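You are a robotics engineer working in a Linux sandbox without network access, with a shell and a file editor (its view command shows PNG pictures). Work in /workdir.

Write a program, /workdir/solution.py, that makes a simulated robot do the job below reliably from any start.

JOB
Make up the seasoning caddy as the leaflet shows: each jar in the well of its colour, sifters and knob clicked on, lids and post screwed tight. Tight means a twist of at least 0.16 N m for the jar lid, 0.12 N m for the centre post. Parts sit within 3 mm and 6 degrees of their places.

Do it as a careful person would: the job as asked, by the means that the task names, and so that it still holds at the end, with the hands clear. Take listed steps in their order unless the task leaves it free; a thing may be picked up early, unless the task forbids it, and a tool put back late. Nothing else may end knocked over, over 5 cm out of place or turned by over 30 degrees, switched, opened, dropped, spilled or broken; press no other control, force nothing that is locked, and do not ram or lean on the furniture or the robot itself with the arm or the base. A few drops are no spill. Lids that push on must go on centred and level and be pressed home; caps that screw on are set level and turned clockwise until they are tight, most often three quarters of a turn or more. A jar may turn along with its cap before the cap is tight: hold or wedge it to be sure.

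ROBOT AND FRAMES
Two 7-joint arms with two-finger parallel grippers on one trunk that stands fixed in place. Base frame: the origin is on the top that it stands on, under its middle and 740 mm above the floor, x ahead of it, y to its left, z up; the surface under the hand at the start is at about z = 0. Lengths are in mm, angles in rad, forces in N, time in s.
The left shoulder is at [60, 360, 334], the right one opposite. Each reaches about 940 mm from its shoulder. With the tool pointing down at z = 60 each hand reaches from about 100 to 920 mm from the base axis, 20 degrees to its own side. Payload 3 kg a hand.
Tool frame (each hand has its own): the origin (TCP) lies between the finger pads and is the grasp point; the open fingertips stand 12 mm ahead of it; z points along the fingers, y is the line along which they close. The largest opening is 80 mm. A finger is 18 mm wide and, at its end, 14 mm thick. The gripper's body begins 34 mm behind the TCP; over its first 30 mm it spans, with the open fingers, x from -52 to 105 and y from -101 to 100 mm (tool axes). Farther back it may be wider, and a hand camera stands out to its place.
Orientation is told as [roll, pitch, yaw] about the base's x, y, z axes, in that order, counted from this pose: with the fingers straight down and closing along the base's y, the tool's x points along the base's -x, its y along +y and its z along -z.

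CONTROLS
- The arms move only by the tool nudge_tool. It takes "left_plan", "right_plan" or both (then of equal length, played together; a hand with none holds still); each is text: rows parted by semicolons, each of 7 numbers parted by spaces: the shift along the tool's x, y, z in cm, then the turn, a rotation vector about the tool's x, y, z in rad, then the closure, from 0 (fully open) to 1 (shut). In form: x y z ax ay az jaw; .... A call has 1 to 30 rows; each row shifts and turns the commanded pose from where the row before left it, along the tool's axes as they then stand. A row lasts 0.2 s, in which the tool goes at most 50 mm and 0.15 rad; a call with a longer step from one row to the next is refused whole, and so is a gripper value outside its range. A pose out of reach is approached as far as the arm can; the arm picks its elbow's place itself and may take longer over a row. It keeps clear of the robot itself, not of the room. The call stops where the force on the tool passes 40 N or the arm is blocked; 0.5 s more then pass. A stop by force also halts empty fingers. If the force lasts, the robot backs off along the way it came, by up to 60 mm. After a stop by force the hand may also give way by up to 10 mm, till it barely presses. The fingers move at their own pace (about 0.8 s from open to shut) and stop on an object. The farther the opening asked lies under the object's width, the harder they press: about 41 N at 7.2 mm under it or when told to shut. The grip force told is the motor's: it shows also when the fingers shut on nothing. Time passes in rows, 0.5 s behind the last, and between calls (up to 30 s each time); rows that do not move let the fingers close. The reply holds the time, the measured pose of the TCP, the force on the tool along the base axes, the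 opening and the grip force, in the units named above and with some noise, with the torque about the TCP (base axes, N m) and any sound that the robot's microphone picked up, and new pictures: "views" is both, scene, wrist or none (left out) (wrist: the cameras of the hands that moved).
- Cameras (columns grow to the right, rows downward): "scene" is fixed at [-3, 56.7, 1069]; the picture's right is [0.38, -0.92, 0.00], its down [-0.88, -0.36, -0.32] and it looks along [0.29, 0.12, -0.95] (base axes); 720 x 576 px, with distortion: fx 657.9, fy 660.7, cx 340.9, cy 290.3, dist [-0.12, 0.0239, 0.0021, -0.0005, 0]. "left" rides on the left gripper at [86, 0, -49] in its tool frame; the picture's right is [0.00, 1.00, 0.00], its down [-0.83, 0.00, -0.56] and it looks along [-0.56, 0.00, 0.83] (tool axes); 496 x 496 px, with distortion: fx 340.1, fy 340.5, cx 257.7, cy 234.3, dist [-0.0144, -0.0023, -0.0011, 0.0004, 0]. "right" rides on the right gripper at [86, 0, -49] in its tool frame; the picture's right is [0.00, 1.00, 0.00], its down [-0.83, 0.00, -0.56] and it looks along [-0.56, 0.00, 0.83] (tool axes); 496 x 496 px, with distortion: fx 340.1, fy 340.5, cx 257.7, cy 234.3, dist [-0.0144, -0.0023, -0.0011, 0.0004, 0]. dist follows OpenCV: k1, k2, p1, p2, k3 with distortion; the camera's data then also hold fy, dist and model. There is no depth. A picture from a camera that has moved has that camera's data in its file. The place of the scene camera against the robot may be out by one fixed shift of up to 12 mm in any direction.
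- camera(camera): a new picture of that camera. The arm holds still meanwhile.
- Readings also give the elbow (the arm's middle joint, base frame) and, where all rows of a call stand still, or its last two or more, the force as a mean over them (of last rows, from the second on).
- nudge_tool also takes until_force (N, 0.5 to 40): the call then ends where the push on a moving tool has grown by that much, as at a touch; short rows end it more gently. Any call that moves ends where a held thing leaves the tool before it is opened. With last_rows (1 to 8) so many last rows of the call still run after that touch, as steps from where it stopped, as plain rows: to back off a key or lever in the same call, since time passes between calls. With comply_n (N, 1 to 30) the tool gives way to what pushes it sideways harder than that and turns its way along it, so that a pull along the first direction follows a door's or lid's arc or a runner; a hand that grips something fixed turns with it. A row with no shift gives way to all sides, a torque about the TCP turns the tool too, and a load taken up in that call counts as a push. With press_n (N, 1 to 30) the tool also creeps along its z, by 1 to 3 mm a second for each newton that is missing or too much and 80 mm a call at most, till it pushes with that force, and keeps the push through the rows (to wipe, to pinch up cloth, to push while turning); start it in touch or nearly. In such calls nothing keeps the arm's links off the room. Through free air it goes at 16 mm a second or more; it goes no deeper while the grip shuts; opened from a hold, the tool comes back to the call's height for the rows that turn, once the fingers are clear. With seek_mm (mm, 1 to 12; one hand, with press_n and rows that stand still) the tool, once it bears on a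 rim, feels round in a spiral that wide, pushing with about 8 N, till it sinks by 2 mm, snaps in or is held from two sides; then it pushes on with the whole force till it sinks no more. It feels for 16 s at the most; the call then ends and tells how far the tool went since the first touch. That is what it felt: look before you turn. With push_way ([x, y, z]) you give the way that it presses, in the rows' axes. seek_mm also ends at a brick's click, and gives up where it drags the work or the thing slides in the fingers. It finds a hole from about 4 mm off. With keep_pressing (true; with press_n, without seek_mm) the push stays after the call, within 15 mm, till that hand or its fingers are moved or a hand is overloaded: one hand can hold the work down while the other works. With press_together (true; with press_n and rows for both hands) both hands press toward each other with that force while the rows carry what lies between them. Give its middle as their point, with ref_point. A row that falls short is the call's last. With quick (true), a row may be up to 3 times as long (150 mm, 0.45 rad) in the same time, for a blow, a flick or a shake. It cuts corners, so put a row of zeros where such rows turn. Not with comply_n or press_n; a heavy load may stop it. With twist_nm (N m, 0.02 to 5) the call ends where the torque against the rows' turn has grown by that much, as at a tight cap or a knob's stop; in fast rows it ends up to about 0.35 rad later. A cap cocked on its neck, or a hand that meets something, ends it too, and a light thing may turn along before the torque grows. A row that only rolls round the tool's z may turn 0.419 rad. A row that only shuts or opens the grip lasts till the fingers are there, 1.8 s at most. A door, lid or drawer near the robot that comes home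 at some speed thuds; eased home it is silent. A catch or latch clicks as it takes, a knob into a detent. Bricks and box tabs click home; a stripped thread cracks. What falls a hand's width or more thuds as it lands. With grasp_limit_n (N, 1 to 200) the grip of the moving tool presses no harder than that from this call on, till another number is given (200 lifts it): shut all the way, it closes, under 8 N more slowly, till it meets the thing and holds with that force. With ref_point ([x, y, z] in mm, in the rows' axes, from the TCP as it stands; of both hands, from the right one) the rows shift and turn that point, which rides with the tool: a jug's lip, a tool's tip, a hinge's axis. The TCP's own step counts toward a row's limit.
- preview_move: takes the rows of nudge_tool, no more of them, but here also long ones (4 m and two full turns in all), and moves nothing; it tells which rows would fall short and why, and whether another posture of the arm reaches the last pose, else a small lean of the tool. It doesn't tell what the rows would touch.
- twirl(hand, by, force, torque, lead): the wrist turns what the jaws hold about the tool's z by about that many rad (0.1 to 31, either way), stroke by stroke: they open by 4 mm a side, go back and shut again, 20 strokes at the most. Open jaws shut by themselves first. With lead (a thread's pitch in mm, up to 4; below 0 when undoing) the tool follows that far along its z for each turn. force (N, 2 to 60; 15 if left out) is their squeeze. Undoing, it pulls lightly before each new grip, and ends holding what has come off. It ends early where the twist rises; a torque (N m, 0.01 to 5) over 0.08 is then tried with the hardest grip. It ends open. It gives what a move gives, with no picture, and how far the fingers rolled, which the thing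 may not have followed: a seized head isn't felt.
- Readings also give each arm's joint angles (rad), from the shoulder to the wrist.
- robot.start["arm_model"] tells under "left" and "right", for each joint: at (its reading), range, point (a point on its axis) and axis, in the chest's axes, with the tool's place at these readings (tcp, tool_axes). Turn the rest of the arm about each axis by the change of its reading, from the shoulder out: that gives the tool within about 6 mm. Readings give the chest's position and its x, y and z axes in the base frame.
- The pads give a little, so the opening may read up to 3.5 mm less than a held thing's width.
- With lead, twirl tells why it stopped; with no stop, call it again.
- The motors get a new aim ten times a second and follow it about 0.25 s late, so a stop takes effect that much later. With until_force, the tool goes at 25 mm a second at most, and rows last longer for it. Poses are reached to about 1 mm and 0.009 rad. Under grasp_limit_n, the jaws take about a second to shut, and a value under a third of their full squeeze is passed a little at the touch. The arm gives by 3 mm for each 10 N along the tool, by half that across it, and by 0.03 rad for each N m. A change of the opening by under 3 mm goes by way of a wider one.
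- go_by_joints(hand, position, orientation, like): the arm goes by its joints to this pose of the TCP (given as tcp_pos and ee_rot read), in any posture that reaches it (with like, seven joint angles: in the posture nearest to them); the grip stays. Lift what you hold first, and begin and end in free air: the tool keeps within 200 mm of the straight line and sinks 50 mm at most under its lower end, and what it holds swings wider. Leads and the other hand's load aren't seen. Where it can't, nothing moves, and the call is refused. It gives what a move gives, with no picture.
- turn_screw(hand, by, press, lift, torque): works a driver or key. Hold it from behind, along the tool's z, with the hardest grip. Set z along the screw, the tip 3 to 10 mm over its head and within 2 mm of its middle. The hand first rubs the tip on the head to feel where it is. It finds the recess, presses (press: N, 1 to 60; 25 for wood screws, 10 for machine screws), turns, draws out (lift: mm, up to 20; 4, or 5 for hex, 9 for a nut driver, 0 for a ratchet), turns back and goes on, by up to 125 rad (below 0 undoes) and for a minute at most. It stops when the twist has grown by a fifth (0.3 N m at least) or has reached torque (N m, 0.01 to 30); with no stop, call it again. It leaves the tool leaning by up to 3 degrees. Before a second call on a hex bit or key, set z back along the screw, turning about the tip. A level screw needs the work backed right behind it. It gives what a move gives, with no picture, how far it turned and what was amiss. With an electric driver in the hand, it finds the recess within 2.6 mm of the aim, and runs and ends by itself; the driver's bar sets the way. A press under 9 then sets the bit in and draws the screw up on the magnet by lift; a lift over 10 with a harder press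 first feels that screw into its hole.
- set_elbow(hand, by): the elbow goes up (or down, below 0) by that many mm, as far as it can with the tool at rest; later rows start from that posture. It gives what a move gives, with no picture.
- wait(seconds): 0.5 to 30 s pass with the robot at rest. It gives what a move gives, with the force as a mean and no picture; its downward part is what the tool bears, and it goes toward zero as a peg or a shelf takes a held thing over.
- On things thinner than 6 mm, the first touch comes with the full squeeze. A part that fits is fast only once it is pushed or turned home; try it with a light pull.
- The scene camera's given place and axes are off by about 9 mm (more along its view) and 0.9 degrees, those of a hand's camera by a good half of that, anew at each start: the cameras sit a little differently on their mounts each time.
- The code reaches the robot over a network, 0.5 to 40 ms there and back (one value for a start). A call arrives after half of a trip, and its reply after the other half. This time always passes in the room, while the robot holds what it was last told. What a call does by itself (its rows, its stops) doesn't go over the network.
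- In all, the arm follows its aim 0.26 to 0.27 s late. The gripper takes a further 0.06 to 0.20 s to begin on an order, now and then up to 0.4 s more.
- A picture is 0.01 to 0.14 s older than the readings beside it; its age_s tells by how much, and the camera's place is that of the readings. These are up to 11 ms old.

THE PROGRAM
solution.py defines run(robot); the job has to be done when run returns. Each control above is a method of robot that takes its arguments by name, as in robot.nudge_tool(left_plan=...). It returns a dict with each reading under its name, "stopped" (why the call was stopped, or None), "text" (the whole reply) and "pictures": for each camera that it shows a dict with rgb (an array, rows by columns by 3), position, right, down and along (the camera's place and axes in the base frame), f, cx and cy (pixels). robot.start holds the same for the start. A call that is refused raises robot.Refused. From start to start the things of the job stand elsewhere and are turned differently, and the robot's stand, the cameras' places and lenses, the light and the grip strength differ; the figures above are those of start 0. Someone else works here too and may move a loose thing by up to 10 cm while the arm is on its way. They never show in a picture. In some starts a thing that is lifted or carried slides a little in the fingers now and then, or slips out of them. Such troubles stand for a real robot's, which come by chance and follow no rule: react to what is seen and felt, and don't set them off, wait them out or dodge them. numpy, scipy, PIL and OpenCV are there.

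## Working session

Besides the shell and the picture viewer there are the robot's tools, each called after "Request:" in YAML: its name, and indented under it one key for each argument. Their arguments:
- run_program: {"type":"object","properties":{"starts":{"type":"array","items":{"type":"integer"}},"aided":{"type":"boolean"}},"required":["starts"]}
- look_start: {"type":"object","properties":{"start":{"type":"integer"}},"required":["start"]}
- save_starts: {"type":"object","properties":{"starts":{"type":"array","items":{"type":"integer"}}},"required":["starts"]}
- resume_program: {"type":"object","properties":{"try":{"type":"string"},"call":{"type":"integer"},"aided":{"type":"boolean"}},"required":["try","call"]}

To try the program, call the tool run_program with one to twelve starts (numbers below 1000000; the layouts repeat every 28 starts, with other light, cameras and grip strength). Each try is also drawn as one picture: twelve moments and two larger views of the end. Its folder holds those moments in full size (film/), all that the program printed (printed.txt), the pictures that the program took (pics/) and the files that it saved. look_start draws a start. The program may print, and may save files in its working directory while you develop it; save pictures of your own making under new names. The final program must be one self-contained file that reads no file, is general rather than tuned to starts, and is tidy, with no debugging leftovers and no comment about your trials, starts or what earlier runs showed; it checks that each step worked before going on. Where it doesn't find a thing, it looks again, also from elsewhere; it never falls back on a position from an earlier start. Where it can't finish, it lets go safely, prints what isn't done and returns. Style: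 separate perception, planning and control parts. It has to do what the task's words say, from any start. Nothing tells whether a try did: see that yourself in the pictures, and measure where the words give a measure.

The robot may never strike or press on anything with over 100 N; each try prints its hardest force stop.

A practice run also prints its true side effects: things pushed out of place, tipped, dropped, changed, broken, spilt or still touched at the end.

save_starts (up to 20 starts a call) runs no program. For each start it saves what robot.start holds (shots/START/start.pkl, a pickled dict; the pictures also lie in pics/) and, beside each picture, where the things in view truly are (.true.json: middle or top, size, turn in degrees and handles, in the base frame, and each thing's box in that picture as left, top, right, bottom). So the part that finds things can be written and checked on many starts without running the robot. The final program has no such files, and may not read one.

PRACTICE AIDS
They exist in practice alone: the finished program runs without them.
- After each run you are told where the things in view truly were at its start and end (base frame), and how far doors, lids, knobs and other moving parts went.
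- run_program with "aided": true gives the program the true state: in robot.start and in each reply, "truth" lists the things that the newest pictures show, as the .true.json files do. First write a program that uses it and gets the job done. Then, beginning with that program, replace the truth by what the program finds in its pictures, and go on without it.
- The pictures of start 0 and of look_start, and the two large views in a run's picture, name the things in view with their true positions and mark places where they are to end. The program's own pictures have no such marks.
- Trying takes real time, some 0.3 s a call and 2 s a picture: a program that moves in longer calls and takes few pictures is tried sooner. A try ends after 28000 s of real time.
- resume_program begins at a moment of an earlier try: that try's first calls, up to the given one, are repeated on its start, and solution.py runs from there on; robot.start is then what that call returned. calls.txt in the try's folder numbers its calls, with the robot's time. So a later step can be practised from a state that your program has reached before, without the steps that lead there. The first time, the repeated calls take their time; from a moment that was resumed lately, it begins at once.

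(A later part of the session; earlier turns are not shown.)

```bash
cd /workdir; grep -v "^  #" runs/016_start9/log.txt | cut -c1-230 | sed -n 1,200p
```

```text
FIND red jar [[401.0, 469.0, 56.0]]
FIND yellow jar [[318.0, 614.0, 56.0]]
FIND green jar [[107.0, 120.0, 48.0]]
FIND purple jar [[266.0, 711.0, 48.0]]
FIND blue jar [[326.0, 514.0, 56.0]]
FIND post [[394.0, 619.0, 76.0]]
FIND knob [[428.0, 556.0, 19.0]]
FIND lid [[362.0, -235.0, 18.0], [568.0, -52.0, 10.0], [300.0, -114.0, 18.0], [266.0, -194.0, 18.0], [218.0, 6.0, 18.0]]
FIND sifter [[325.0, -21.0, 12.0], [416.0, 26.0, 12.0], [286.0, -290.0, 4.0], [68.0, -122.0, 4.0], [69.0, -188.0, 4.0]]
ADVANCE jar at call 56
MOVE purple jar left from [266.1 711.5  47.6] to seat [368.2 252.4   9.5] cost 3.5
CONFIRM purple jar True grades [0.52, 0.47, 0.45, 0.42] moved [-0.   0.1 -0. ] at [266.1 711.6  47.6] err [ 0.1 -0.4 -0.4] tilt 0:0
HELD purple jar grade -0.36 change [-0.6  0.2  0.5  0.2 -0.1  0.4] given err [ 0.2  0.7 -0.4] tilt 0:0 seen err [-0.3  1.  -1. ] tilt 0:0
HELD purple jar grade 0.56 change [ 0.5 -0.3 -0.  -0.1  0.1 -0.1] given err [ 0.7 -0.2 -0.9] tilt 0:0 seen err [ 0.2  0.1 -0.8] tilt 0:0
CONFIRM caddy True grades [0.68, 0.74] moved [ 0.1 -0.1 -0.2] at [310.  210.   19.3] err [-0.  -0.  -0.7] tilt 0:0
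LOWERED to 0.5
ADVANCE jar at call 72
MOVE green jar right from [106.9 119.3  47.7] to seat [368.2 167.6   9.3] cost 3.7
CONFIRM green jar True grades [0.24, 0.43, 0.52, 0.42] moved [-2.2  0.8 -0.1] at [104.8 120.1  47.6] err [-1.2 -0.9 -0.4] tilt 0:0
HELD green jar grade -0.07 change [ 0.2  0.5  1.1  0.2 -0.1  0.2] given err [ 0.1  0.1 -0.4] tilt 0:0 seen err [-0.4 -0.3 -1.4] tilt 0:0
HELD green jar grade 0.52 change [ 0.4 -0.2 -0.7  0.  -0.2 -0.1] given err [-1.1 -0.2 -1.3] tilt 0:0 seen err [-1.  -0.4 -0.5] tilt 0:0
CONFIRM caddy True grades [0.66, 0.76] moved [-0.2  0.   0.1] at [309.8 210.   19.4] err [-0.2 -0.  -0.6] tilt 0:0
LOWERED to 0.5
ADVANCE jar at call 92
MOVE yellow jar left from [318.1 613.8  55.6] to seat [287.5 141.5   9.4] cost 4.1
CONFIRM yellow jar True grades [0.46, 0.34, 0.38, 0.32] moved [-0.2  0.4 -0. ] at [317.9 614.2  55.6] err [-0.1  0.2 -0.4] tilt 0:0
HELD yellow jar grade -0.26 change [-0.4 -0.   0.4  0.2  0.1 -0.4] given err [-0.2  0.1 -0.4] tilt 0:0 seen err [-0.3  0.3 -0.9] tilt 0:0
HELD yellow jar grade -0.37 change [-0.4 -0.1  0.1 -0.  -0.  -0.1] given err [-0.5  0.4 -0.6] tilt 0:0 seen err [-0.7  0.2 -0.9] tilt 0:0
CONFIRM caddy True grades [0.67, 0.77] moved [ 0.1 -0.   0.1] at [309.8 210.   19.5] err [-0.2 -0.  -0.5] tilt 0:0
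LOWERED to 0.5
ADVANCE jar at call 110
MOVE blue jar left from [326.  514.1  55.6] to seat [287.6 278.5   9.5] cost 7.1
CONFIRM blue jar True grades [0.56, 0.38, 0.52, 0.47] moved [ 0.1 -0.1 -0. ] at [326.1 514.   55.6] err [ 0.1  0.  -0.4] tilt 0:0
HELD blue jar grade 0.48 change [-0.5  0.1  0.2 -0.2  0.1  0.3] given err [-0.3  0.  -0.4] tilt 0:0 seen err [-0.5  0.4 -0.8] tilt 0:0
HELD blue jar grade 0.53 change [ 0.2  0.1  0.  -0.   0.1  0.2] given err [ 0.5  0.4 -1.4] tilt 0:0 seen err [ 0.4  0.3 -1.4] tilt 0:0
CONFIRM caddy True grades [0.76, 0.71] moved [ 0. -0.  0.] at [309.8 209.9  19.5] err [-0.2 -0.1 -0.5] tilt 0:0
LOWERED to 0.3
ADVANCE jar at call 126
MOVE red jar left from [400.8 469.   55.6] to seat [237.8 210.1   9.5] cost 8.0
CONFIRM red jar True grades [0.53, 0.3, 0.44, 0.58, 0.33, 0.57] moved [-0.1  0.2  0. ] at [400.7 469.2  55.6] err [-0.3  0.2 -0.4] tilt 0:0
HELD red jar grade 0.6 change [-0.7  0.1  0.5  0.2  0.2  0.1] given err [-0.1 -0.1 -0.4] tilt 0:0 seen err [ 0.3 -0.2 -1.1] tilt 0:0
HELD red jar grade 0.57 change [-0.5 -0.1  0.4  0.1  0.1  0. ] given err [ 0.1  0.  -0.5] tilt 0:0 seen err [ 0.  -0.2 -1.1] tilt 0:0
CONFIRM caddy True grades [0.61, 0.67] moved [-0.2 -0.1  0. ] at [309.7 209.9  19.5] err [-0.3 -0.1 -0.5] tilt 0:0
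LOWERED to 0.8
ADVANCE sifter at call 142
MOVE sifter left from [324.8 -20.1  12.2] to seat [367.8 167.4  98.5] cost 2.8
CONFIRM sifter True grades [0.3, 0.3, 0.79, 0.79] moved [0.1 0.2 0. ] at [324.8 -19.9  12.3] err [-0.2  0.1 -0.7] tilt 0:0
RECOVER the sifter is not where it was
ADVANCE sifter at call 150
FIND sifter [[325.0, -21.0, 12.0]]
ADVANCE sifter at call 154
MOVE sifter left from [ 285.9 -289.4    4.3] to seat [367.8 167.4  98.5] cost 2.9
CONFIRM sifter True grades [0.49, 0.6, 0.72, 0.71] moved [0.4 0.4 0. ] at [ 286.3 -289.     4.3] err [ 0.3 -0.  -0.7] tilt 0:0
HELD sifter grade 0.49 change [-0.1  0.1  0.2 -0.3  0.6  0. ] given err [ 0.3 -0.1 -0.7] tilt 0:0 seen err [ 0.4  0.1 -0.9] tilt 1:0
HELD sifter grade 0.47 change [-0.5 -0.1  0.4 -0.1 -0.3  0. ] given err [0.4 0.4 0. ] tilt 1:0 seen err [ 0.8  0.8 -0.3] tilt 1:0
CONFIRM green jar True grades [0.54] moved [ 1.1  0.5 -0. ] at [368.9 167.9  57.2] err [-0.1 -0.1 -0.8] tilt 0:0
LOWERED to 0.2
ADVANCE sifter at call 169
MOVE sifter left from [325.  -20.9  12.3] to seat [287.3 141.4  98.5] cost 3.0
CONFIRM sifter True grades [0.71, 0.71, 0.77, 0.76] moved [0.3 0.1 0. ] at [325.3 -20.7  12.3] err [ 0.3  0.3 -0.7] tilt 0:0
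HELD sifter grade 0.58 change [-0.4  0.1  0.  -0.1  0.5  0. ] given err [ 0.4  0.1 -0.7] tilt 0:0 seen err [ 0.6  0.5 -0.7] tilt 0:0
HELD sifter grade 0.47 change [-0.3  0.2  0.4  0.1  0.1 -0. ] given err [ 0.5  0.4 -0.2] tilt 1:0 seen err [ 0.5  0.8 -0.6] tilt 1:0
CONFIRM yellow jar True grades [0.56] moved [ 0.7 -0.6 -0. ] at [287.9 140.9  57.2] err [-0.1 -0.1 -0.8] tilt 0:0
LOWERED to 0.4
ADVANCE sifter at call 183
MOVE sifter right from [415.5  27.3  12.2] to seat [237.7 210.   98.5] cost 3.2
CONFIRM sifter True grades [0.67, -0.14, 0.67, 0.74, 0.15, 0.54] moved [-1.1 -0.7  0. ] at [414.5  26.6  12.2] err [ 0.5  0.6 -0.8] tilt 0:0
HELD sifter grade 0.04 change [ 0.   0.2  0.6  0.1  0.7 -0. ] given err [-0.4 -0.1 -0.8] tilt 0:0 seen err [-0.5  0.2 -1.4] tilt 1:0
HELD sifter grade -0.09 change [ 0.1  0.1  0.5 -0.   0.2 -0. ] given err [-0.3  0.4 -1. ] tilt 1:1 seen err [-0.4  0.5 -1.5] tilt 1:1
CONFIRM red jar True grades [0.62] moved [-1.  -0.7 -0. ] at [236.6 209.3  57.2] err [-0.4  0.3 -0.8] tilt 0:0
LOWERED to -0.1
ADVANCE sifter at call 201
MOVE sifter left from [  67.6 -187.5    4.3] to seat [368.  252.1  98.5] cost 4.7
RECOVER go_by_joints was refused: it found no way there; nothing moved
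ADVANCE sifter at call 208
MOVE sifter left from [  67.6 -187.5    4.3] to seat [368.  252.1  98.5] cost 3.7
CONFIRM sifter True grades [0.64, 0.65, 0.66, 0.65] moved [ 0.1 -0.2  0. ] at [  67.6 -187.7    4.3] err [-0.4 -0.7 -0.7] tilt 0:0
HELD sifter grade 0.17 change [-0.2  0.2 -0.   0.   0.5 -0. ] given err [ 0.2 -0.5 -0.7] tilt 0:0 seen err [ 0.3 -0.8 -0.7] tilt 1:0
HELD sifter grade 0.25 change [-0.6  0.1  0.3  0.  -0.3  0. ] given err [-0.1 -0.7 -0.6] tilt 1:1 seen err [-0.1 -1.3 -0.9] tilt 1:1
CONFIRM purple jar True grades [0.51] moved [-0.8  0.3 -0. ] at [367.2 252.3  57.2] err [ 0.2 -0.7 -0.8] tilt 0:0
LOWERED to -0.2
ADVANCE sifter at call 222
MOVE sifter left from [  66.6 -121.3    4.3] to table [ 460. -136.    0.] cost 4.4
CONFIRM sifter True grades [0.63, 0.63, 0.7, 0.7] moved [-0.   0.4  0. ] at [  66.6 -120.9    4.3] err [-0.4  0.1 -0.7] tilt 0:0
HELD sifter grade -0.22 change [-0.2  0.  -0.1  0.   0.2 -0. ] given err [ 0.1  0.7 -0.7] tilt 0:0 seen err [-0.   0.8 -0.5] tilt 0:0
HELD sifter grade 0.5 change [-0.4  0.3  0.4  0.2  0.  -0. ] given err [-0.2  0.2 -0.5] tilt 0:0 seen err [-0.7  0.2 -0.8] tilt 0:0
LOWERED to -0.1
ADVANCE sifter at call 236
MOVE sifter right from [ 460.  -136.     4.3] to seat [287.6 278.4  98.5] cost 3.7
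CONFIRM sifter True grades [0.63, 0.65] moved [-0.4 -0.2 -0. ] at [ 459.6 -136.2    4.3] err [-1.4 -0.2 -0.7] tilt 0:0
HELD sifter grade 0.07 change [-0.7  0.1  0.5  0.1  0.3 -0. ] given err [-0.5  0.  -0.7] tilt 0:0 seen err [-0.   0.4 -1.3] tilt 0:0
RECOVER go_by_joints was refused: it found no way there; nothing moved
HELD sifter grade 0.15 change [-1.1  0.2  0.3 -0.  -0.3  0. ] given err [ 0.   0.5 -1.4] tilt 0:0 seen err [ 1.  -0.1 -1.7] tilt 0:0
LOWERED to 0.1
ADVANCE sifter at call 256
MOVE sifter right from [ 460.  -136.     4.3] to seat [287.6 278.4  98.5] cost 2.8
CONFIRM sifter True grades [0.58, 0.58] moved [-0.2 -0.1 -0. ] at [ 459.8 -136.1    4.3] err [-0.2 -0.1 -0.7] tilt 0:0
HELD sifter grade 0.06 change [-0.5  0.1  0.5  0.2  0.3 -0. ] given err [-0.3  0.8 -0.7] tilt 0:0 seen err [ 0.2  0.7 -1.2] tilt 0:0
HELD sifter grade -0.04 change [ 1.2  0.9 -0.8  0.2  0.6 -0. ] given err [ 0.4  0.2 -0.9] tilt 0:0 seen err [ 1.6 -0.6 -0.1] tilt 1:0
CONFIRM blue jar True grades [0.46] moved [ 1.5 -0.6 -0. ] at [289.  277.8  57.2] err [ 1.  -1.2 -0.8] tilt 0:0
LOWERED to 0.8
ADVANCE lid at call 269
MOVE lid right from [567.5 -51.8  10.3] to seat [287.9 140.9  88.5] cost 2.4
CONFIRM lid True grades [0.59, 0.59, 0.61, 0.58] moved [ 0.4 -0.8 -0.1] at [567.9 -52.6  10.2] err [-0.1 -0.6 -0.8] tilt 0:0
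HELD lid grade 0.09 change [ 0.8  0.9 -0.3 -0.1  0.7  0. ] given err [ 0.6 -0.4 -0.8] tilt 0:0 seen err [ 1.1 -1.5 -0.6] tilt 1:0
HELD lid grade 0.55 change [-1.   0.3  0.1  0.1 -0.1  0. ] given err [ 2.1  0.3 -0.4] tilt 1:0 seen err [ 1.6 -0.6 -0.5] tilt 1:0
CONFIRM sifter True grades [0.51] moved [ 0.9 -1.1  0. ] at [288.8 139.8 102.8] err [ 0.8 -1.2 -0.2] tilt 0:0
LOWERED to 0.6
ADVANCE lid at call 297
MOVE lid right from [217.7   6.6  18.3] to seat [236.6 209.3  88.5] cost 2.5
CONFIRM lid True grades [0.66, 0.21, 0.65, 0.34, 0.1, 0.27] moved [-1.8 -2.5 -0. ] at [215.8   4.1  18.2] err [-0.2 -0.9 -0.8] tilt 0:0
HELD lid grade 0.51 change [-0.   0.7  0.2  0.2  0.9  0. ] given err [ 0.6 -0.9 -0.8] tilt 0:0 seen err [-0.  -1.1 -1. ] tilt 1:0
HELD lid grade -0.28 change [-0.3 -0.2 -0.1  0.  -0.3 -0. ] given err [-1.  -0.3 -0.2] tilt 1:0 seen err [-0.7 -0.1 -0.1] tilt 1:0
CONFIRM sifter True grades [0.54] moved [-0.1 -1.  -0. ] at [236.5 208.3 102.8] err [-0.5 -0.7 -0.2] tilt 0:0
LOWERED to 0.6
ADVANCE lid at call 323
MOVE lid right from [ 300.  -113.2   18.3] to seat [368.9 167.9  88.5] cost 2.9
CONFIRM lid True grades [0.6, 0.55, 0.66, 0.54] moved [-1.5 -1.1 -0.1] at [ 298.5 -114.3   18.2] err [-0.5 -0.3 -0.8] tilt 0:0
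HELD lid grade 0.1 change [0.3 0.4 0.2 0.2 0.6 0. ] given err [ 0.1 -0.2 -0.8] tilt 0:0 seen err [-0.4 -0.1 -0.9] tilt 1:0
HELD lid grade -0.15 change [-0.5 -0.1  0.1 -0.1 -0.1  0. ] given err [-0.2  0.8 -0. ] tilt 1:0 seen err [ 0.1  0.4 -0.2] tilt 0:0
CONFIRM sifter True grades [0.51] moved [ 0.  -0.2 -0. ] at [368.9 167.7 102.8] err [-0.1  0.7 -0.2] tilt 0:0
LOWERED to 1.0
ADVANCE lid at call 358
MOVE lid right from [ 361.8 -234.2   18.3] to seat [367.2 252.3  88.5] cost 3.1
CONFIRM lid True grades [0.73, 0.21, 0.7, 0.61, 0.13, 0.45] moved [-1.5 -1.8 -0.1] at [ 360.3 -236.    18.2] err [-1.7 -1.  -0.8] tilt 0:0
HELD lid grade 0.57 change [-0.2  0.4  0.  -0.1  0.6  0. ] given err [-0.5 -1.1 -0.8] tilt 0:0 seen err [-0.9 -0.8 -0.8] tilt 1:0
HELD lid grade -0.13 change [-0.6 -0.   0.3  0.3 -0.4  0. ] given err [-1.9 -0.3 -0.4] tilt 1:0 seen err [-1.3 -0.1 -0.8] tilt 1:0
CONFIRM sifter True grades [0.49] moved [ 0.6  0.2 -0. ] at [367.8 252.5 102.8] err [-1.2 -0.5 -0.2] tilt 0:0
LOWERED to 0.6
ADVANCE lid at call 384
MOVE lid right from [ 265.2 -193.3   18.3] to table [244. -88.   8.] cost 3.4
CONFIRM lid True grades [0.72, 0.67, 0.64, 0.54] moved [-1.5 -1.2 -0. ] at [ 263.7 -194.6   18.2] err [-0.3 -0.6 -0.8] tilt 0:0
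HELD lid grade 0.51 change [-0.1  0.1  0.1  0.2  0.7  0. ] given err [-0.1  0.1 -0.8] tilt 0:0 seen err [-0.1  0.1 -1. ] tilt 1:0
HELD lid grade 0.58 change [ 0.5  0.3  0.  -0.1  0.1 -0. ] given err [-0.4 -0.1 -0.1] tilt 1:0 seen err [-1.  -0.2 -0. ] tilt 1:0
LOWERED to -0.2
ADVANCE lid at call 399
MOVE lid right from [244.  -88.   18.3] to seat [289.  277.8  88.5] cost 3.3
CONFIRM lid True grades [0.62, 0.66] moved [-1.3 -0.2 -0. ] at [242.7 -88.2  18.3] err [-1.3 -0.2 -0.7] tilt 0:0
HELD lid grade 0.14 change [0.1 0.3 0.  0.2 0.6 0. ] given err [-0.3 -1.2 -0.7] tilt 0:0 seen err [-0.6 -1.3 -0.8] tilt 1:0
RECOVER go_by_joints was refused: it found no way there; nothing moved
HELD lid grade 0.45 change [-1.   0.5 -0.1 -0.   0.2  0. ] given err [ 0.6  0.4 -0.1] tilt 1:0 seen err [ 1.1 -0.6  0.1] tilt 1:0
LOWERED to -0.1
ADVANCE lid at call 414
MOVE lid right from [244.  -88.   18.3] to seat [289.  277.8  88.5] cost 3.3
CONFIRM lid True grades [0.53, 0.53] moved [ 0.8 -2.  -0. ] at [244.8 -90.   18.3] err [ 0.8  0.  -0.7] tilt 0:0
HELD lid grade 0.5 change [ 0.1  0.7  0.2 -0.3  0.6  0. ] given err [ 0.2  0.2 -0.7] tilt 0:0 seen err [ 1.   0.1 -0.9] tilt 1:0
HELD lid grade -0.2 change [ 0.2 -0.1  0.3  0.2  0.1  0. ] given err [ 0.9 -0.  -0.1] tilt 1:0 seen err [ 0.8  0.1 -0.4] tilt 1:0
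CONFIRM sifter True grades [0.54] moved [-1.5  0.6 -0. ] at [287.5 278.3 102.8] err [ 0.5  0.3 -0.2] tilt 0:0
LOWERED to 0.8
ADVANCE post at call 438
MOVE post left from [394.  619.   76.2] to seat [309.7 209.9  27.4] cost 4.3
CONFIRM post True grades [0.61, 0.45, 0.58, 0.64, 0.36, 0.65] moved [-0.1  0.2 -0. ] at [394.  619.2  76.2] 
HELD post grade 0.66 change [-0.9  0.   0.5 -0.5  0.1  0.1] given  seen 
HELD post grade 0.68 change [ 0.8 -0.   0.1  0.2 -0.1 -0.1] given  seen 
CONFIRM caddy True grades [0.47, 0.72] moved [ 0.3 -0.   0. ] at [309.9 209.9  19.6] err [-0.1 -0.1 -0.4] tilt 0:0
LOWERED to 0.7
RECOVER the hand has no room to turn the post
HELD post grade 0.6 change [ 1.  -0.2 -0.   0.5  0.3 -0.1] given  seen 
LOWERED to 30.8
RECOVER the hand has no room to turn the post
HELD post grade 0.59 change [-0.3  0.2  0.2  0.2  0.3 -0. ] given  seen 
RECOVER the hand has no room to turn the post
HELD post grade 0.57 change [-1.6  0.3  0.6 -0.2  1.2  0.1] given  seen 
RECOVER the hand has no room to turn the post
HELD post grade 0.64 change [-0.4  0.2  0.6 -0.2  1.4  0. ] given  seen 
RECOVER the hand has no room to turn the post
HELD post grade 0.6 change [-0.5 -0.1 -0.3 -0.2  1.6  0. ] given  seen 
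RECOVER the hand has no room to turn the post
HELD post grade 0.48 change [-0.2  0.2 -0.1  0.2  1.1  0. ] given  seen 
RECOVER the hand has no room to turn the post
HELD post grade 0.55 change [ 0.  -0.4 -0.1 -0.1  2.   0.1] given  seen 
RECOVER the hand has no room to turn the post
HELD post grade 0.53 change [ 1.2  0.3 -0.6  0.8 -0.4 -0. ] given  seen 
RECOVER the hand has no room to turn the post
HELD post grade 0.14 change [ 2.4 -0.4 -0.6  0.2 -1.3 -0. ] given  seen 
RECOVER the hand has no room to turn the post
HELD post grade 0.59 change [-1.2  0.6  0.4 -0.1  0.5 -0. ] given  seen 
RECOVER the hand has no room to turn the post
HELD post grade 0.21 change [ 0.  -0.3 -0.2  0.1  0.6 -0. ] given  seen 
RECOVER the hand has no room to turn the post
HELD post grade 0.49 change [ 1.  -0.3 -0.1  0.4 -2.1 -0. ] given  seen 
HELD post grade 0.5 change [ 0.6  0.2 -0.4 -0.3 -1.4  0. ] given  seen 
```

View /workdir/runs/016_start9/film.png

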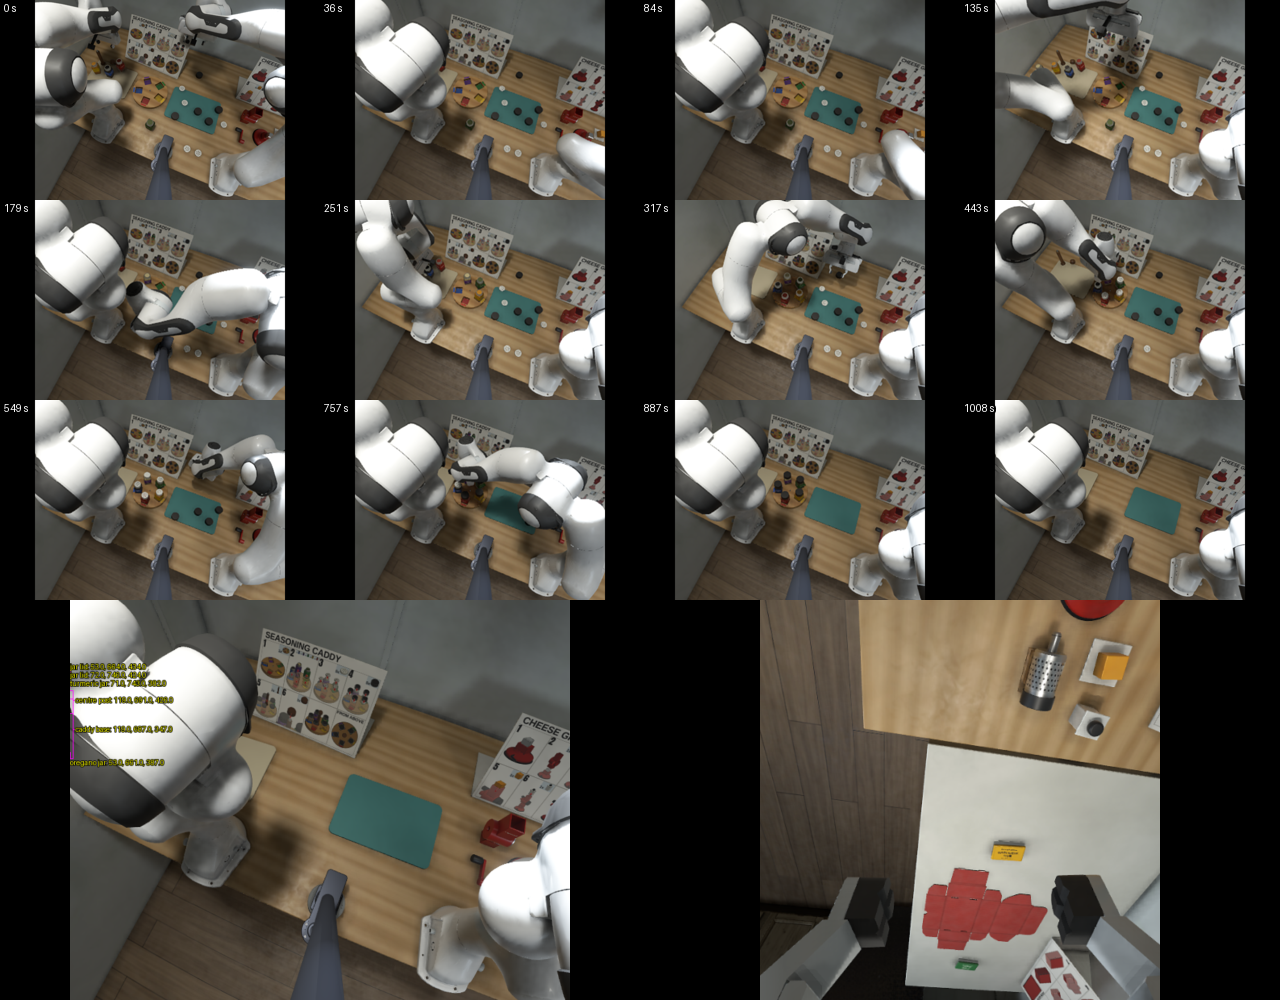

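```bash
cd /workdir; L=runs/016_start9/log.txt; sed -n '/ADVANCE sifter at call 142/,/RECOVER/p' $L | cut -c1-260; echo; sed -n '/#16[3-9] /p' $L | cut -c1-300; echo; sed -n '/#27[8-9] /,/#297 /p' $L | cut -c1-300; echo;  sed -n '/#446 /,/#470 /p' $L | cut -c1-300; grep -B2 "refused" $L | cut -c1-260 | grep -v RECOVER
```

```text
ADVANCE sifter at call 142
MOVE sifter left from [324.8 -20.1  12.2] to seat [367.8 167.4  98.5] cost 2.8
  #143 298.7 go_by l  p=[238.7, 189.2, 165.5] e=[-0.0, 0.4, -1.58] F=[-0.1, 0.0, 0.3] T=[-0.01, -0.01, -0.02] op=58.4 cpu 4.6 head pan, tilt: [0.398, 1.162]
  #144 300.8 go_by l  p=[324.6, -21.0, 75.9] e=[0.0, 0.0, -0.83] F=[-0.5, 0.4, 0.5] T=[0.0, -0.02, -0.02] op=58.4 cpu 0.0 head pan, tilt: [0.398, 1.162]
  #145 301.8 nudge1 l  p=[324.6, -20.8, 76.0] e=[-0.0, -0.0, -0.83] F=[-0.6, -0.4, 0.5] T=[0.01, -0.02, -0.02] op=52.3 cpu 0.0 head pan, tilt: [0.398, 1.162]
  #146 camera left cpu 0.0
CONFIRM sifter True grades [0.3, 0.3, 0.79, 0.79] moved [0.1 0.2 0. ] at [324.8 -19.9  12.3] err [-0.2  0.1 -0.7] tilt 0:0
  #147 305.9 nudge16 l {'until_force': 5} p=[324.7, -18.5, 20.2] e=[0.0, 0.0, -0.83] F=[-0.6, -0.7, 0.4] T=[0.0, -0.02, -0.02] op=52.4 cpu 0.4 head pan, tilt: [0.398, 1.162]
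  #148 306.9 nudge1 l  p=[324.8, -18.2, 20.3] e=[0.0, -0.0, -0.83] F=[-0.3, -0.3, 0.3] T=[0.04, 0.08, 0.04] op=44.3 cpu 0.0 head pan, tilt: [0.398, 1.162] stops so far: 1, the hardest at 40 N stopped in row 1 (left hand): the force on the tool passed its limit
  #149 307.6 nudge1 l  p=[325.0, -18.3, 20.2] e=[0.0, -0.0, -0.83] F=[0.6, -0.2, 0.1] T=[-0.02, 0.02, -0.01] op=53.5 cpu 0.0 head pan, tilt: [0.398, 1.162] stops so far: 1, the hardest at 40 N
  #150 309.2 nudge5 l  p=[324.9, -19.0, 76.8] e=[0.0, -0.0, -0.83] F=[-0.2, 0.8, -0.3] T=[0.0, 0.02, -0.01] op=53.5 cpu 0.0 head pan, tilt: [0.398, 1.162] stops so far: 1, the hardest at 40 N
RECOVER the sifter is not where it was

  #163 338.0 go_by l  p=[367.8, 167.9, 433.3] e=[0.0, -0.0, 0.94] F=[0.2, -0.2, -0.4] T=[-0.02, 0.01, 0.03] op=37.5 cpu 0.0 head pan, tilt: [0.398, 1.162] stops so far: 1, the hardest at 40 N
  #164 339.9 go_by l  p=[367.7, 167.5, 153.6] e=[0.0, -0.0, 0.94] F=[-0.8, 0.2, -0.1] T=[0.04, -0.02, 0.0] op=37.5 cpu 0.0 head pan, tilt: [0.398, 1.162] stops so far: 1, the hardest at 40 N
  #165 camera left cpu 0.0
  #166 341.2 go_by l  p=[368.8, 168.0, 125.3] e=[0.0, -0.0, 0.94] F=[0.0, 0.4, 0.2] T=[0.01, -0.02, 0.0] op=37.5 cpu 0.3 head pan, tilt: [0.398, 1.162] stops so far: 1, the hardest at 40 N
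  #167 344.8 nudge15 l {'until_force': 14} p=[370.0, 167.7, 111.4] e=[0.0, -0.0, 0.94] F=[-0.4, -0.4, 0.5] T=[0.01, 0.03, 0.01] op=37.5 cpu 0.0 head pan, tilt: [0.398, 1.162] heard: snap stops so far: 1, the hardest at 40 N stopped in row 15 (left hand): the force on the tool changed by as much as w
  #168 345.7 nudge1 l  p=[370.0, 167.8, 111.4] e=[0.0, -0.0, 0.94] F=[-0.5, 0.5, -0.6] T=[0.01, -0.03, -0.01] op=52.6 cpu 0.0 head pan, tilt: [0.398, 1.162] stops so far: 1, the hardest at 40 N
  #169 347.3 nudge5 l  p=[369.2, 168.1, 167.1] e=[0.0, -0.0, 0.94] F=[-0.7, -0.4, -0.4] T=[0.01, -0.02, 0.0] op=52.6 cpu 0.0 head pan, tilt: [0.398, 1.162] stops so far: 1, the hardest at 40 N

  #278 550.2 nudge4 r  p=[568.1, -53.2, 55.6] e=[0.0, 0.0, 2.81] F=[0.5, 0.0, -0.2] T=[0.0, -0.03, -0.02] op=45.5 cpu 0.2 head pan, tilt: [0.398, 1.162] stops so far: 1, the hardest at 40 N
  #279 551.9 go_by r  p=[567.6, -53.1, 195.7] e=[0.0, 0.0, 2.81] F=[0.6, -0.6, 0.2] T=[0.0, 0.02, 0.01] op=45.5 cpu 0.3 head pan, tilt: [0.398, 1.162] stops so far: 1, the hardest at 40 N
  #280 552.8 go_by r  p=[567.7, -53.1, 265.8] e=[0.0, 0.0, 2.81] F=[-0.1, -0.8, -0.5] T=[-0.02, 0.0, -0.01] op=45.5 cpu 0.0 head pan, tilt: [0.398, 1.162] stops so far: 1, the hardest at 40 N
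  #281 554.6 go_by r  p=[287.7, 141.3, 145.5] e=[0.0, 0.0, -2.41] F=[0.6, -0.1, 0.1] T=[0.02, 0.0, 0.03] op=45.5 cpu 0.0 head pan, tilt: [0.398, 1.162] stops so far: 1, the hardest at 40 N
  #282 camera right cpu 0.0
HELD lid grade 0.55 change [-1.   0.3  0.1  0.1 -0.1  0. ] given err [ 2.1  0.3 -0.4] tilt 1:0 seen err [ 1.6 -0.6 -0.5] tilt 1:0
CONFIRM sifter True grades [0.51] moved [ 0.9 -1.1  0. ] at [288.8 139.8 102.8] err [ 0.8 -1.2 -0.2] tilt 0:0
  #283 555.6 go_by r  p=[288.7, 139.3, 129.8] e=[-0.0, 0.0, -2.41] F=[-0.2, -0.5, 0.4] T=[-0.02, 0.04, 0.02] op=45.5 cpu 0.2 head pan, tilt: [0.398, 1.162] stops so far: 1, the hardest at 40 N
  #284 559.2 nudge18 r {'until_force': 5} p=[288.5, 140.4, 108.6] e=[0.0, 0.0, -2.42] F=[-0.3, 0.3, 0.3] T=[0.03, 0.04, 0.01] op=45.5 cpu 0.0 head pan, tilt: [0.398, 1.162] stops so far: 1, the hardest at 40 N stopped in row 15 (right hand): the force on the tool changed by as much as was asked; the
LOWERED to 0.6
  #285 565.7 nudge29 r {'twist_nm': 0.24, 'press_n': 4} p=[289.4, 139.2, 107.2] e=[0.01, 0.0, 0.96] F=[-3.5, 1.9, 3.8] T=[0.05, 0.16, 0.05] op=45.5 cpu 0.1 head pan, tilt: [0.398, 1.162] stops so far: 1, the hardest at 40 N
  #286 567.8 nudge1 r  p=[289.4, 139.1, 107.3] e=[0.01, 0.0, 0.96] F=[0.0, -0.6, -0.8] T=[0.02, 0.02, 0.02] op=56.4 cpu 0.2 head pan, tilt: [0.398, 1.162] stops so far: 1, the hardest at 40 N
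  #287 569.9 nudge8 r  p=[289.6, 139.9, 105.1] e=[0.02, -0.0, -2.41] F=[0.3, 0.4, -0.9] T=[-0.01, 0.0, 0.02] op=56.4 cpu 0.0 head pan, tilt: [0.398, 1.162] stops so far: 1, the hardest at 40 N
  #288 570.7 nudge1 r  p=[288.2, 139.7, 106.4] e=[0.02, 0.0, -2.42] F=[-0.1, 0.8, 0.4] T=[-0.01, 0.01, 0.04] op=56.4 cpu 0.0 head pan, tilt: [0.398, 1.162] stops so far: 1, the hardest at 40 N
  #289 572.1 nudge1 r  p=[287.9, 140.4, 106.1] e=[0.02, 0.0, -2.42] F=[0.3, -0.7, 0.5] T=[-0.08, 0.02, -0.01] op=46.4 cpu 0.0 head pan, tilt: [0.398, 1.162] stops so far: 1, the hardest at 40 N
  #290 578.6 nudge29 r {'twist_nm': 0.24, 'press_n': 4} p=[289.3, 140.1, 104.4] e=[0.03, 0.0, 0.97] F=[-1.9, 2.7, 2.7] T=[0.16, 0.1, 0.02] op=46.4 cpu 0.1 head pan, tilt: [0.398, 1.162] stops so far: 1, the hardest at 40 N
  #291 580.1 nudge1 r  p=[289.3, 140.1, 104.4] e=[0.03, 0.0, 0.97] F=[-0.4, -0.2, -0.4] T=[-0.03, 0.01, 0.0] op=56.9 cpu 0.1 head pan, tilt: [0.398, 1.162] stops so far: 1, the hardest at 40 N
  #292 582.4 nudge8 r  p=[288.5, 138.3, 102.3] e=[0.03, 0.01, -2.41] F=[0.0, 0.8, -0.3] T=[-0.02, -0.04, -0.01] op=56.9 cpu 0.0 head pan, tilt: [0.398, 1.162] stops so far: 1, the hardest at 40 N
  #293 583.1 nudge1 r  p=[289.4, 139.3, 102.0] e=[0.03, 0.01, -2.42] F=[0.7, -0.3, 0.3] T=[-0.01, 0.0, 0.03] op=56.9 cpu 0.0 head pan, tilt: [0.398, 1.162] stops so far: 1, the hardest at 40 N
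  #294 584.8 nudge1 r  p=[289.6, 139.5, 102.1] e=[0.03, 0.0, -2.42] F=[0.0, 0.6, -0.4] T=[0.02, 0.0, -0.01] op=46.4 cpu 0.0 head pan, tilt: [0.398, 1.162] stops so far: 1, the hardest at 40 N
  #295 589.8 nudge29 r {'twist_nm': 0.24, 'press_n': 4} p=[287.9, 140.4, 101.3] e=[0.03, -0.0, 2.12] F=[-1.1, 0.1, 0.6] T=[0.0, 0.04, 0.04] op=46.3 cpu 0.1 head pan, tilt: [0.398, 1.162] stops so far: 1, the hardest at 40 N stopped in row 18 (right hand): the torque grew by the amount asked; the com
  #296 590.8 nudge1 r  p=[287.9, 140.3, 101.2] e=[0.03, -0.0, 2.12] F=[-1.2, -0.2, 0.0] T=[0.02, 0.0, 0.0] op=61.4 cpu 0.0 head pan, tilt: [0.398, 1.162] stops so far: 1, the hardest at 40 N
  #297 592.3 nudge5 r  p=[289.4, 141.2, 156.6] e=[0.02, -0.0, 2.12] F=[0.8, -0.1, 1.0] T=[-0.03, 0.0, 0.01] op=61.4 cpu 0.0 head pan, tilt: [0.398, 1.162] stops so far: 1, the hardest at 40 N

  #446 893.6 nudge15 l {'until_force': 5} p=[393.8, 618.4, 119.9] e=[0.0, -0.0, 0.66] F=[-1.2, 0.2, 0.3] T=[0.0, -0.01, -0.02] op=36.2 cpu 0.5 head pan, tilt: [0.398, 1.162] stops so far: 1, the hardest at 40 N
  #447 894.5 nudge1 l  p=[393.8, 618.4, 120.0] e=[-0.0, 0.0, 0.66] F=[-0.5, -0.8, -0.3] T=[-0.04, -0.02, -0.01] op=21.1 cpu 0.0 head pan, tilt: [0.398, 1.162] stops so far: 1, the hardest at 40 N
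  #448 camera left cpu 0.0
HELD post grade 0.66 change [-0.9  0.   0.5 -0.5  0.1  0.1] given  seen 
  #449 896.1 nudge4 l  p=[394.7, 618.8, 160.6] e=[-0.0, 0.0, 0.66] F=[-0.3, -0.6, -0.6] T=[-0.03, 0.01, 0.02] op=21.1 cpu 0.1 head pan, tilt: [0.398, 1.162] stops so far: 1, the hardest at 40 N
  #450 898.6 go_by l  p=[442.0, 427.6, 351.7] e=[-0.03, -0.06, -0.43] F=[0.0, -0.5, -0.6] T=[0.02, 0.03, 0.0] op=21.1 cpu 0.7 head pan, tilt: [0.398, 1.162] stops so far: 1, the hardest at 40 N
  #451 900.4 go_by l  p=[309.6, 209.5, 461.2] e=[0.0, 0.0, -1.57] F=[0.0, 0.0, 0.7] T=[0.01, 0.01, -0.01] op=21.1 cpu 0.0 head pan, tilt: [0.398, 1.162] stops so far: 1, the hardest at 40 N
  #452 902.1 go_by l  p=[309.8, 209.1, 181.5] e=[0.0, 0.0, -1.57] F=[0.7, 1.3, 0.1] T=[0.03, 0.01, 0.0] op=21.1 cpu 0.0 head pan, tilt: [0.398, 1.162] stops so far: 1, the hardest at 40 N
  #453 camera left cpu 0.0
HELD post grade 0.68 change [ 0.8 -0.   0.1  0.2 -0.1 -0.1] given  seen 
CONFIRM caddy True grades [0.47, 0.72] moved [ 0.3 -0.   0. ] at [309.9 209.9  19.6] err [-0.1 -0.1 -0.4] tilt 0:0
  #454 903.3 go_by l  p=[309.7, 209.7, 173.4] e=[0.0, 0.0, -1.57] F=[0.2, -0.1, -0.1] T=[0.0, -0.01, -0.02] op=21.1 cpu 0.4 head pan, tilt: [0.398, 1.162] stops so far: 1, the hardest at 40 N
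  #455 904.2 go_by l  p=[309.8, 209.8, 173.6] e=[0.0, 0.0, -1.57] F=[0.0, 0.2, -0.4] T=[0.0, 0.01, -0.03] op=21.1 cpu 0.0 head pan, tilt: [0.398, 1.162] stops so far: 1, the hardest at 40 N
  #456 908.1 nudge21 l {'until_force': 5} p=[310.2, 210.6, 143.3] e=[-0.0, 0.0, -1.57] F=[0.1, -0.9, -0.3] T=[0.01, 0.05, -0.02] op=21.1 cpu 0.0 head pan, tilt: [0.398, 1.162] stops so far: 1, the hardest at 40 N stopped in row 17 (left hand): the force on the tool changed by as much as was asked; t
LOWERED to 0.7
  #457 910.0 nudge6 l {'twist_nm': 0.19, 'press_n': 4} p=[310.5, 210.5, 143.2] e=[-0.0, 0.0, -2.17] F=[-1.4, 0.1, 4.5] T=[-0.05, 0.03, -0.01] op=21.1 cpu 0.1 head pan, tilt: [0.398, 1.162] stops so far: 1, the hardest at 40 N
  #458 911.5 nudge1 l  p=[310.5, 210.5, 143.1] e=[-0.0, 0.0, -2.17] F=[-0.4, -0.3, -0.3] T=[0.02, 0.01, -0.01] op=32.2 cpu 0.2 head pan, tilt: [0.398, 1.162] stops so far: 1, the hardest at 40 N
  #459 913.6 nudge8 l  p=[309.7, 208.9, 141.8] e=[-0.0, -0.0, 0.73] F=[0.3, 0.3, -0.6] T=[0.03, 0.01, -0.01] op=32.2 cpu 0.0 head pan, tilt: [0.398, 1.162] stops so far: 1, the hardest at 40 N
  #460 914.4 nudge1 l  p=[309.7, 210.4, 142.9] e=[-0.0, -0.0, 0.73] F=[0.5, -0.7, -0.4] T=[0.0, 0.02, 0.01] op=32.2 cpu 0.0 head pan, tilt: [0.398, 1.162] stops so far: 1, the hardest at 40 N
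  #461 915.3 nudge1 l  p=[310.1, 210.1, 142.8] e=[-0.0, -0.0, 0.73] F=[0.6, -1.6, 0.1] T=[-0.02, -0.03, 0.0] op=21.2 cpu 0.0 head pan, tilt: [0.398, 1.162] stops so far: 1, the hardest at 40 N
  #462 921.7 nudge28 l {'twist_nm': 0.19, 'press_n': 4} p=[310.4, 210.6, 142.6] e=[-0.0, -0.0, -2.08] F=[0.1, -2.1, 3.2] T=[-0.08, -0.05, 0.05] op=21.2 cpu 0.2 head pan, tilt: [0.398, 1.162] stops so far: 1, the hardest at 40 N
RECOVER the hand has no room to turn the post
  #463 923.2 wait r {'seconds': 1.0} p=[119.0, -695.2, 470.3] e=[0.0, 0.0, -1.4] F=[0.3, 0.4, 0.1] T=[0.0, -0.01, 0.02] op=60.9 cpu 0.0 head pan, tilt: [0.398, 1.162] stops so far: 1, the hardest at 40 N
  #464 926.5 go_by l  p=[310.0, 210.4, 282.7] e=[-0.0, 0.0, -2.08] F=[-0.3, 0.1, -12.3] T=[-0.01, 0.01, -0.02] op=21.2 cpu 1.0 head pan, tilt: [0.398, 1.162] stops so far: 1, the hardest at 40 N
  #465 928.8 go_by l  p=[315.7, 623.9, 267.1] e=[0.0, -0.0, -2.1] F=[0.6, -0.2, -11.7] T=[-0.02, 0.02, -0.02] op=21.2 cpu 0.0 head pan, tilt: [0.398, 1.162] stops so far: 1, the hardest at 40 N
  #466 930.8 go_by l  p=[316.2, 623.4, 161.9] e=[0.0, -0.0, -2.1] F=[-0.9, -0.1, -12.0] T=[-0.01, 0.04, 0.0] op=21.2 cpu 0.0 head pan, tilt: [0.398, 1.162] stops so far: 1, the hardest at 40 N
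  #467 camera left cpu 0.0
HELD post grade 0.6 change [ 1.  -0.2 -0.   0.5  0.3 -0.1] given  seen 
  #468 931.8 go_by l  p=[316.7, 623.7, 150.5] e=[0.01, -0.0, -2.1] F=[2.9, -2.5, -0.7] T=[0.07, 0.02, -0.01] op=21.2 cpu 0.2 head pan, tilt: [0.398, 1.162] stops so far: 1, the hardest at 40 N
  #469 932.6 go_by l  p=[316.7, 623.7, 150.5] e=[0.01, -0.0, -2.1] F=[1.6, -2.0, 1.5] T=[0.05, 0.03, -0.03] op=21.2 cpu 0.0 head pan, tilt: [0.398, 1.162] stops so far: 1, the hardest at 40 N
  #470 933.5 nudge22 l {'until_force': 4} p=[315.6, 622.7, 150.9] e=[0.01, -0.01, -2.09] F=[-2.1, -0.7, -9.0] T=[0.03, -0.01, 0.0] op=21.2 cpu 0.0 head pan, tilt: [0.398, 1.162] stops so far: 1, the hardest at 40 N stopped in row 2 (left hand): the force on the tool changed by as much as was asked; 
  #206 421.3 go_by l  p=[347.9, 507.1, 725.4] e=[0.35, -0.6, -0.37] F=[0.1, 0.5, -1.0] T=[0.0, 0.0, -0.02] op=52.9 cpu 0.0 head pan, tilt: [0.398, 1.162] stops so far: 1, the hardest at 40 N
  #207 424.2 go_by l  p=[520.6, 52.2, 448.4] e=[0.25, -0.24, -1.39] F=[0.7, 0.6, 0.5] T=[0.0, 0.01, -0.06] op=52.9 cpu 0.0 head pan, tilt: [0.398, 1.162] stops so far: 1, the hardest at 40 N
  #208 go_by_joints go_by_joints was refused: it found no way there; nothing moved [1.53, 0.46, 0.03, 2.22, -0.02, 0.47, -0.88]
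--
  #247 500.5 nudge4 r  p=[460.5, -134.7, 53.9] e=[0.0, 0.0, 0.52] F=[-0.3, -0.1, -0.5] T=[-0.02, 0.01, 0.02] op=37.7 cpu 0.2 head pan, tilt: [0.398, 1.162] stops so far: 1, the hardest at 40 N
  #248 502.2 go_by r  p=[460.9, -135.5, 193.9] e=[0.0, 0.0, 0.52] F=[-0.4, -0.3, 0.5] T=[-0.02, 0.02, -0.03] op=37.7 cpu 0.4 head pan, tilt: [0.398, 1.162] stops so far: 1, the hardest at 40 N
  #249 go_by_joints go_by_joints was refused: it found no way there; nothing moved [1.2, 0.6, 0.04, 1.69, -0.03, 0.86, -2.21]
--
HELD lid grade 0.14 change [0.1 0.3 0.  0.2 0.6 0. ] given err [-0.3 -1.2 -0.7] tilt 0:0 seen err [-0.6 -1.3 -0.8] tilt 1:0
  #405 808.1 nudge4 r  p=[243.6, -89.1, 65.5] e=[0.01, -0.0, 1.05] F=[0.1, 0.1, -0.7] T=[0.0, -0.03, 0.01] op=46.1 cpu 0.4 head pan, tilt: [0.398, 1.162] stops so far: 1, the hardest at 40 N
  #406 go_by_joints go_by_joints was refused: it found no way there; nothing moved [1.63, -0.35, -0.44, 2.28, 0.16, 0.24, -1.19]
```

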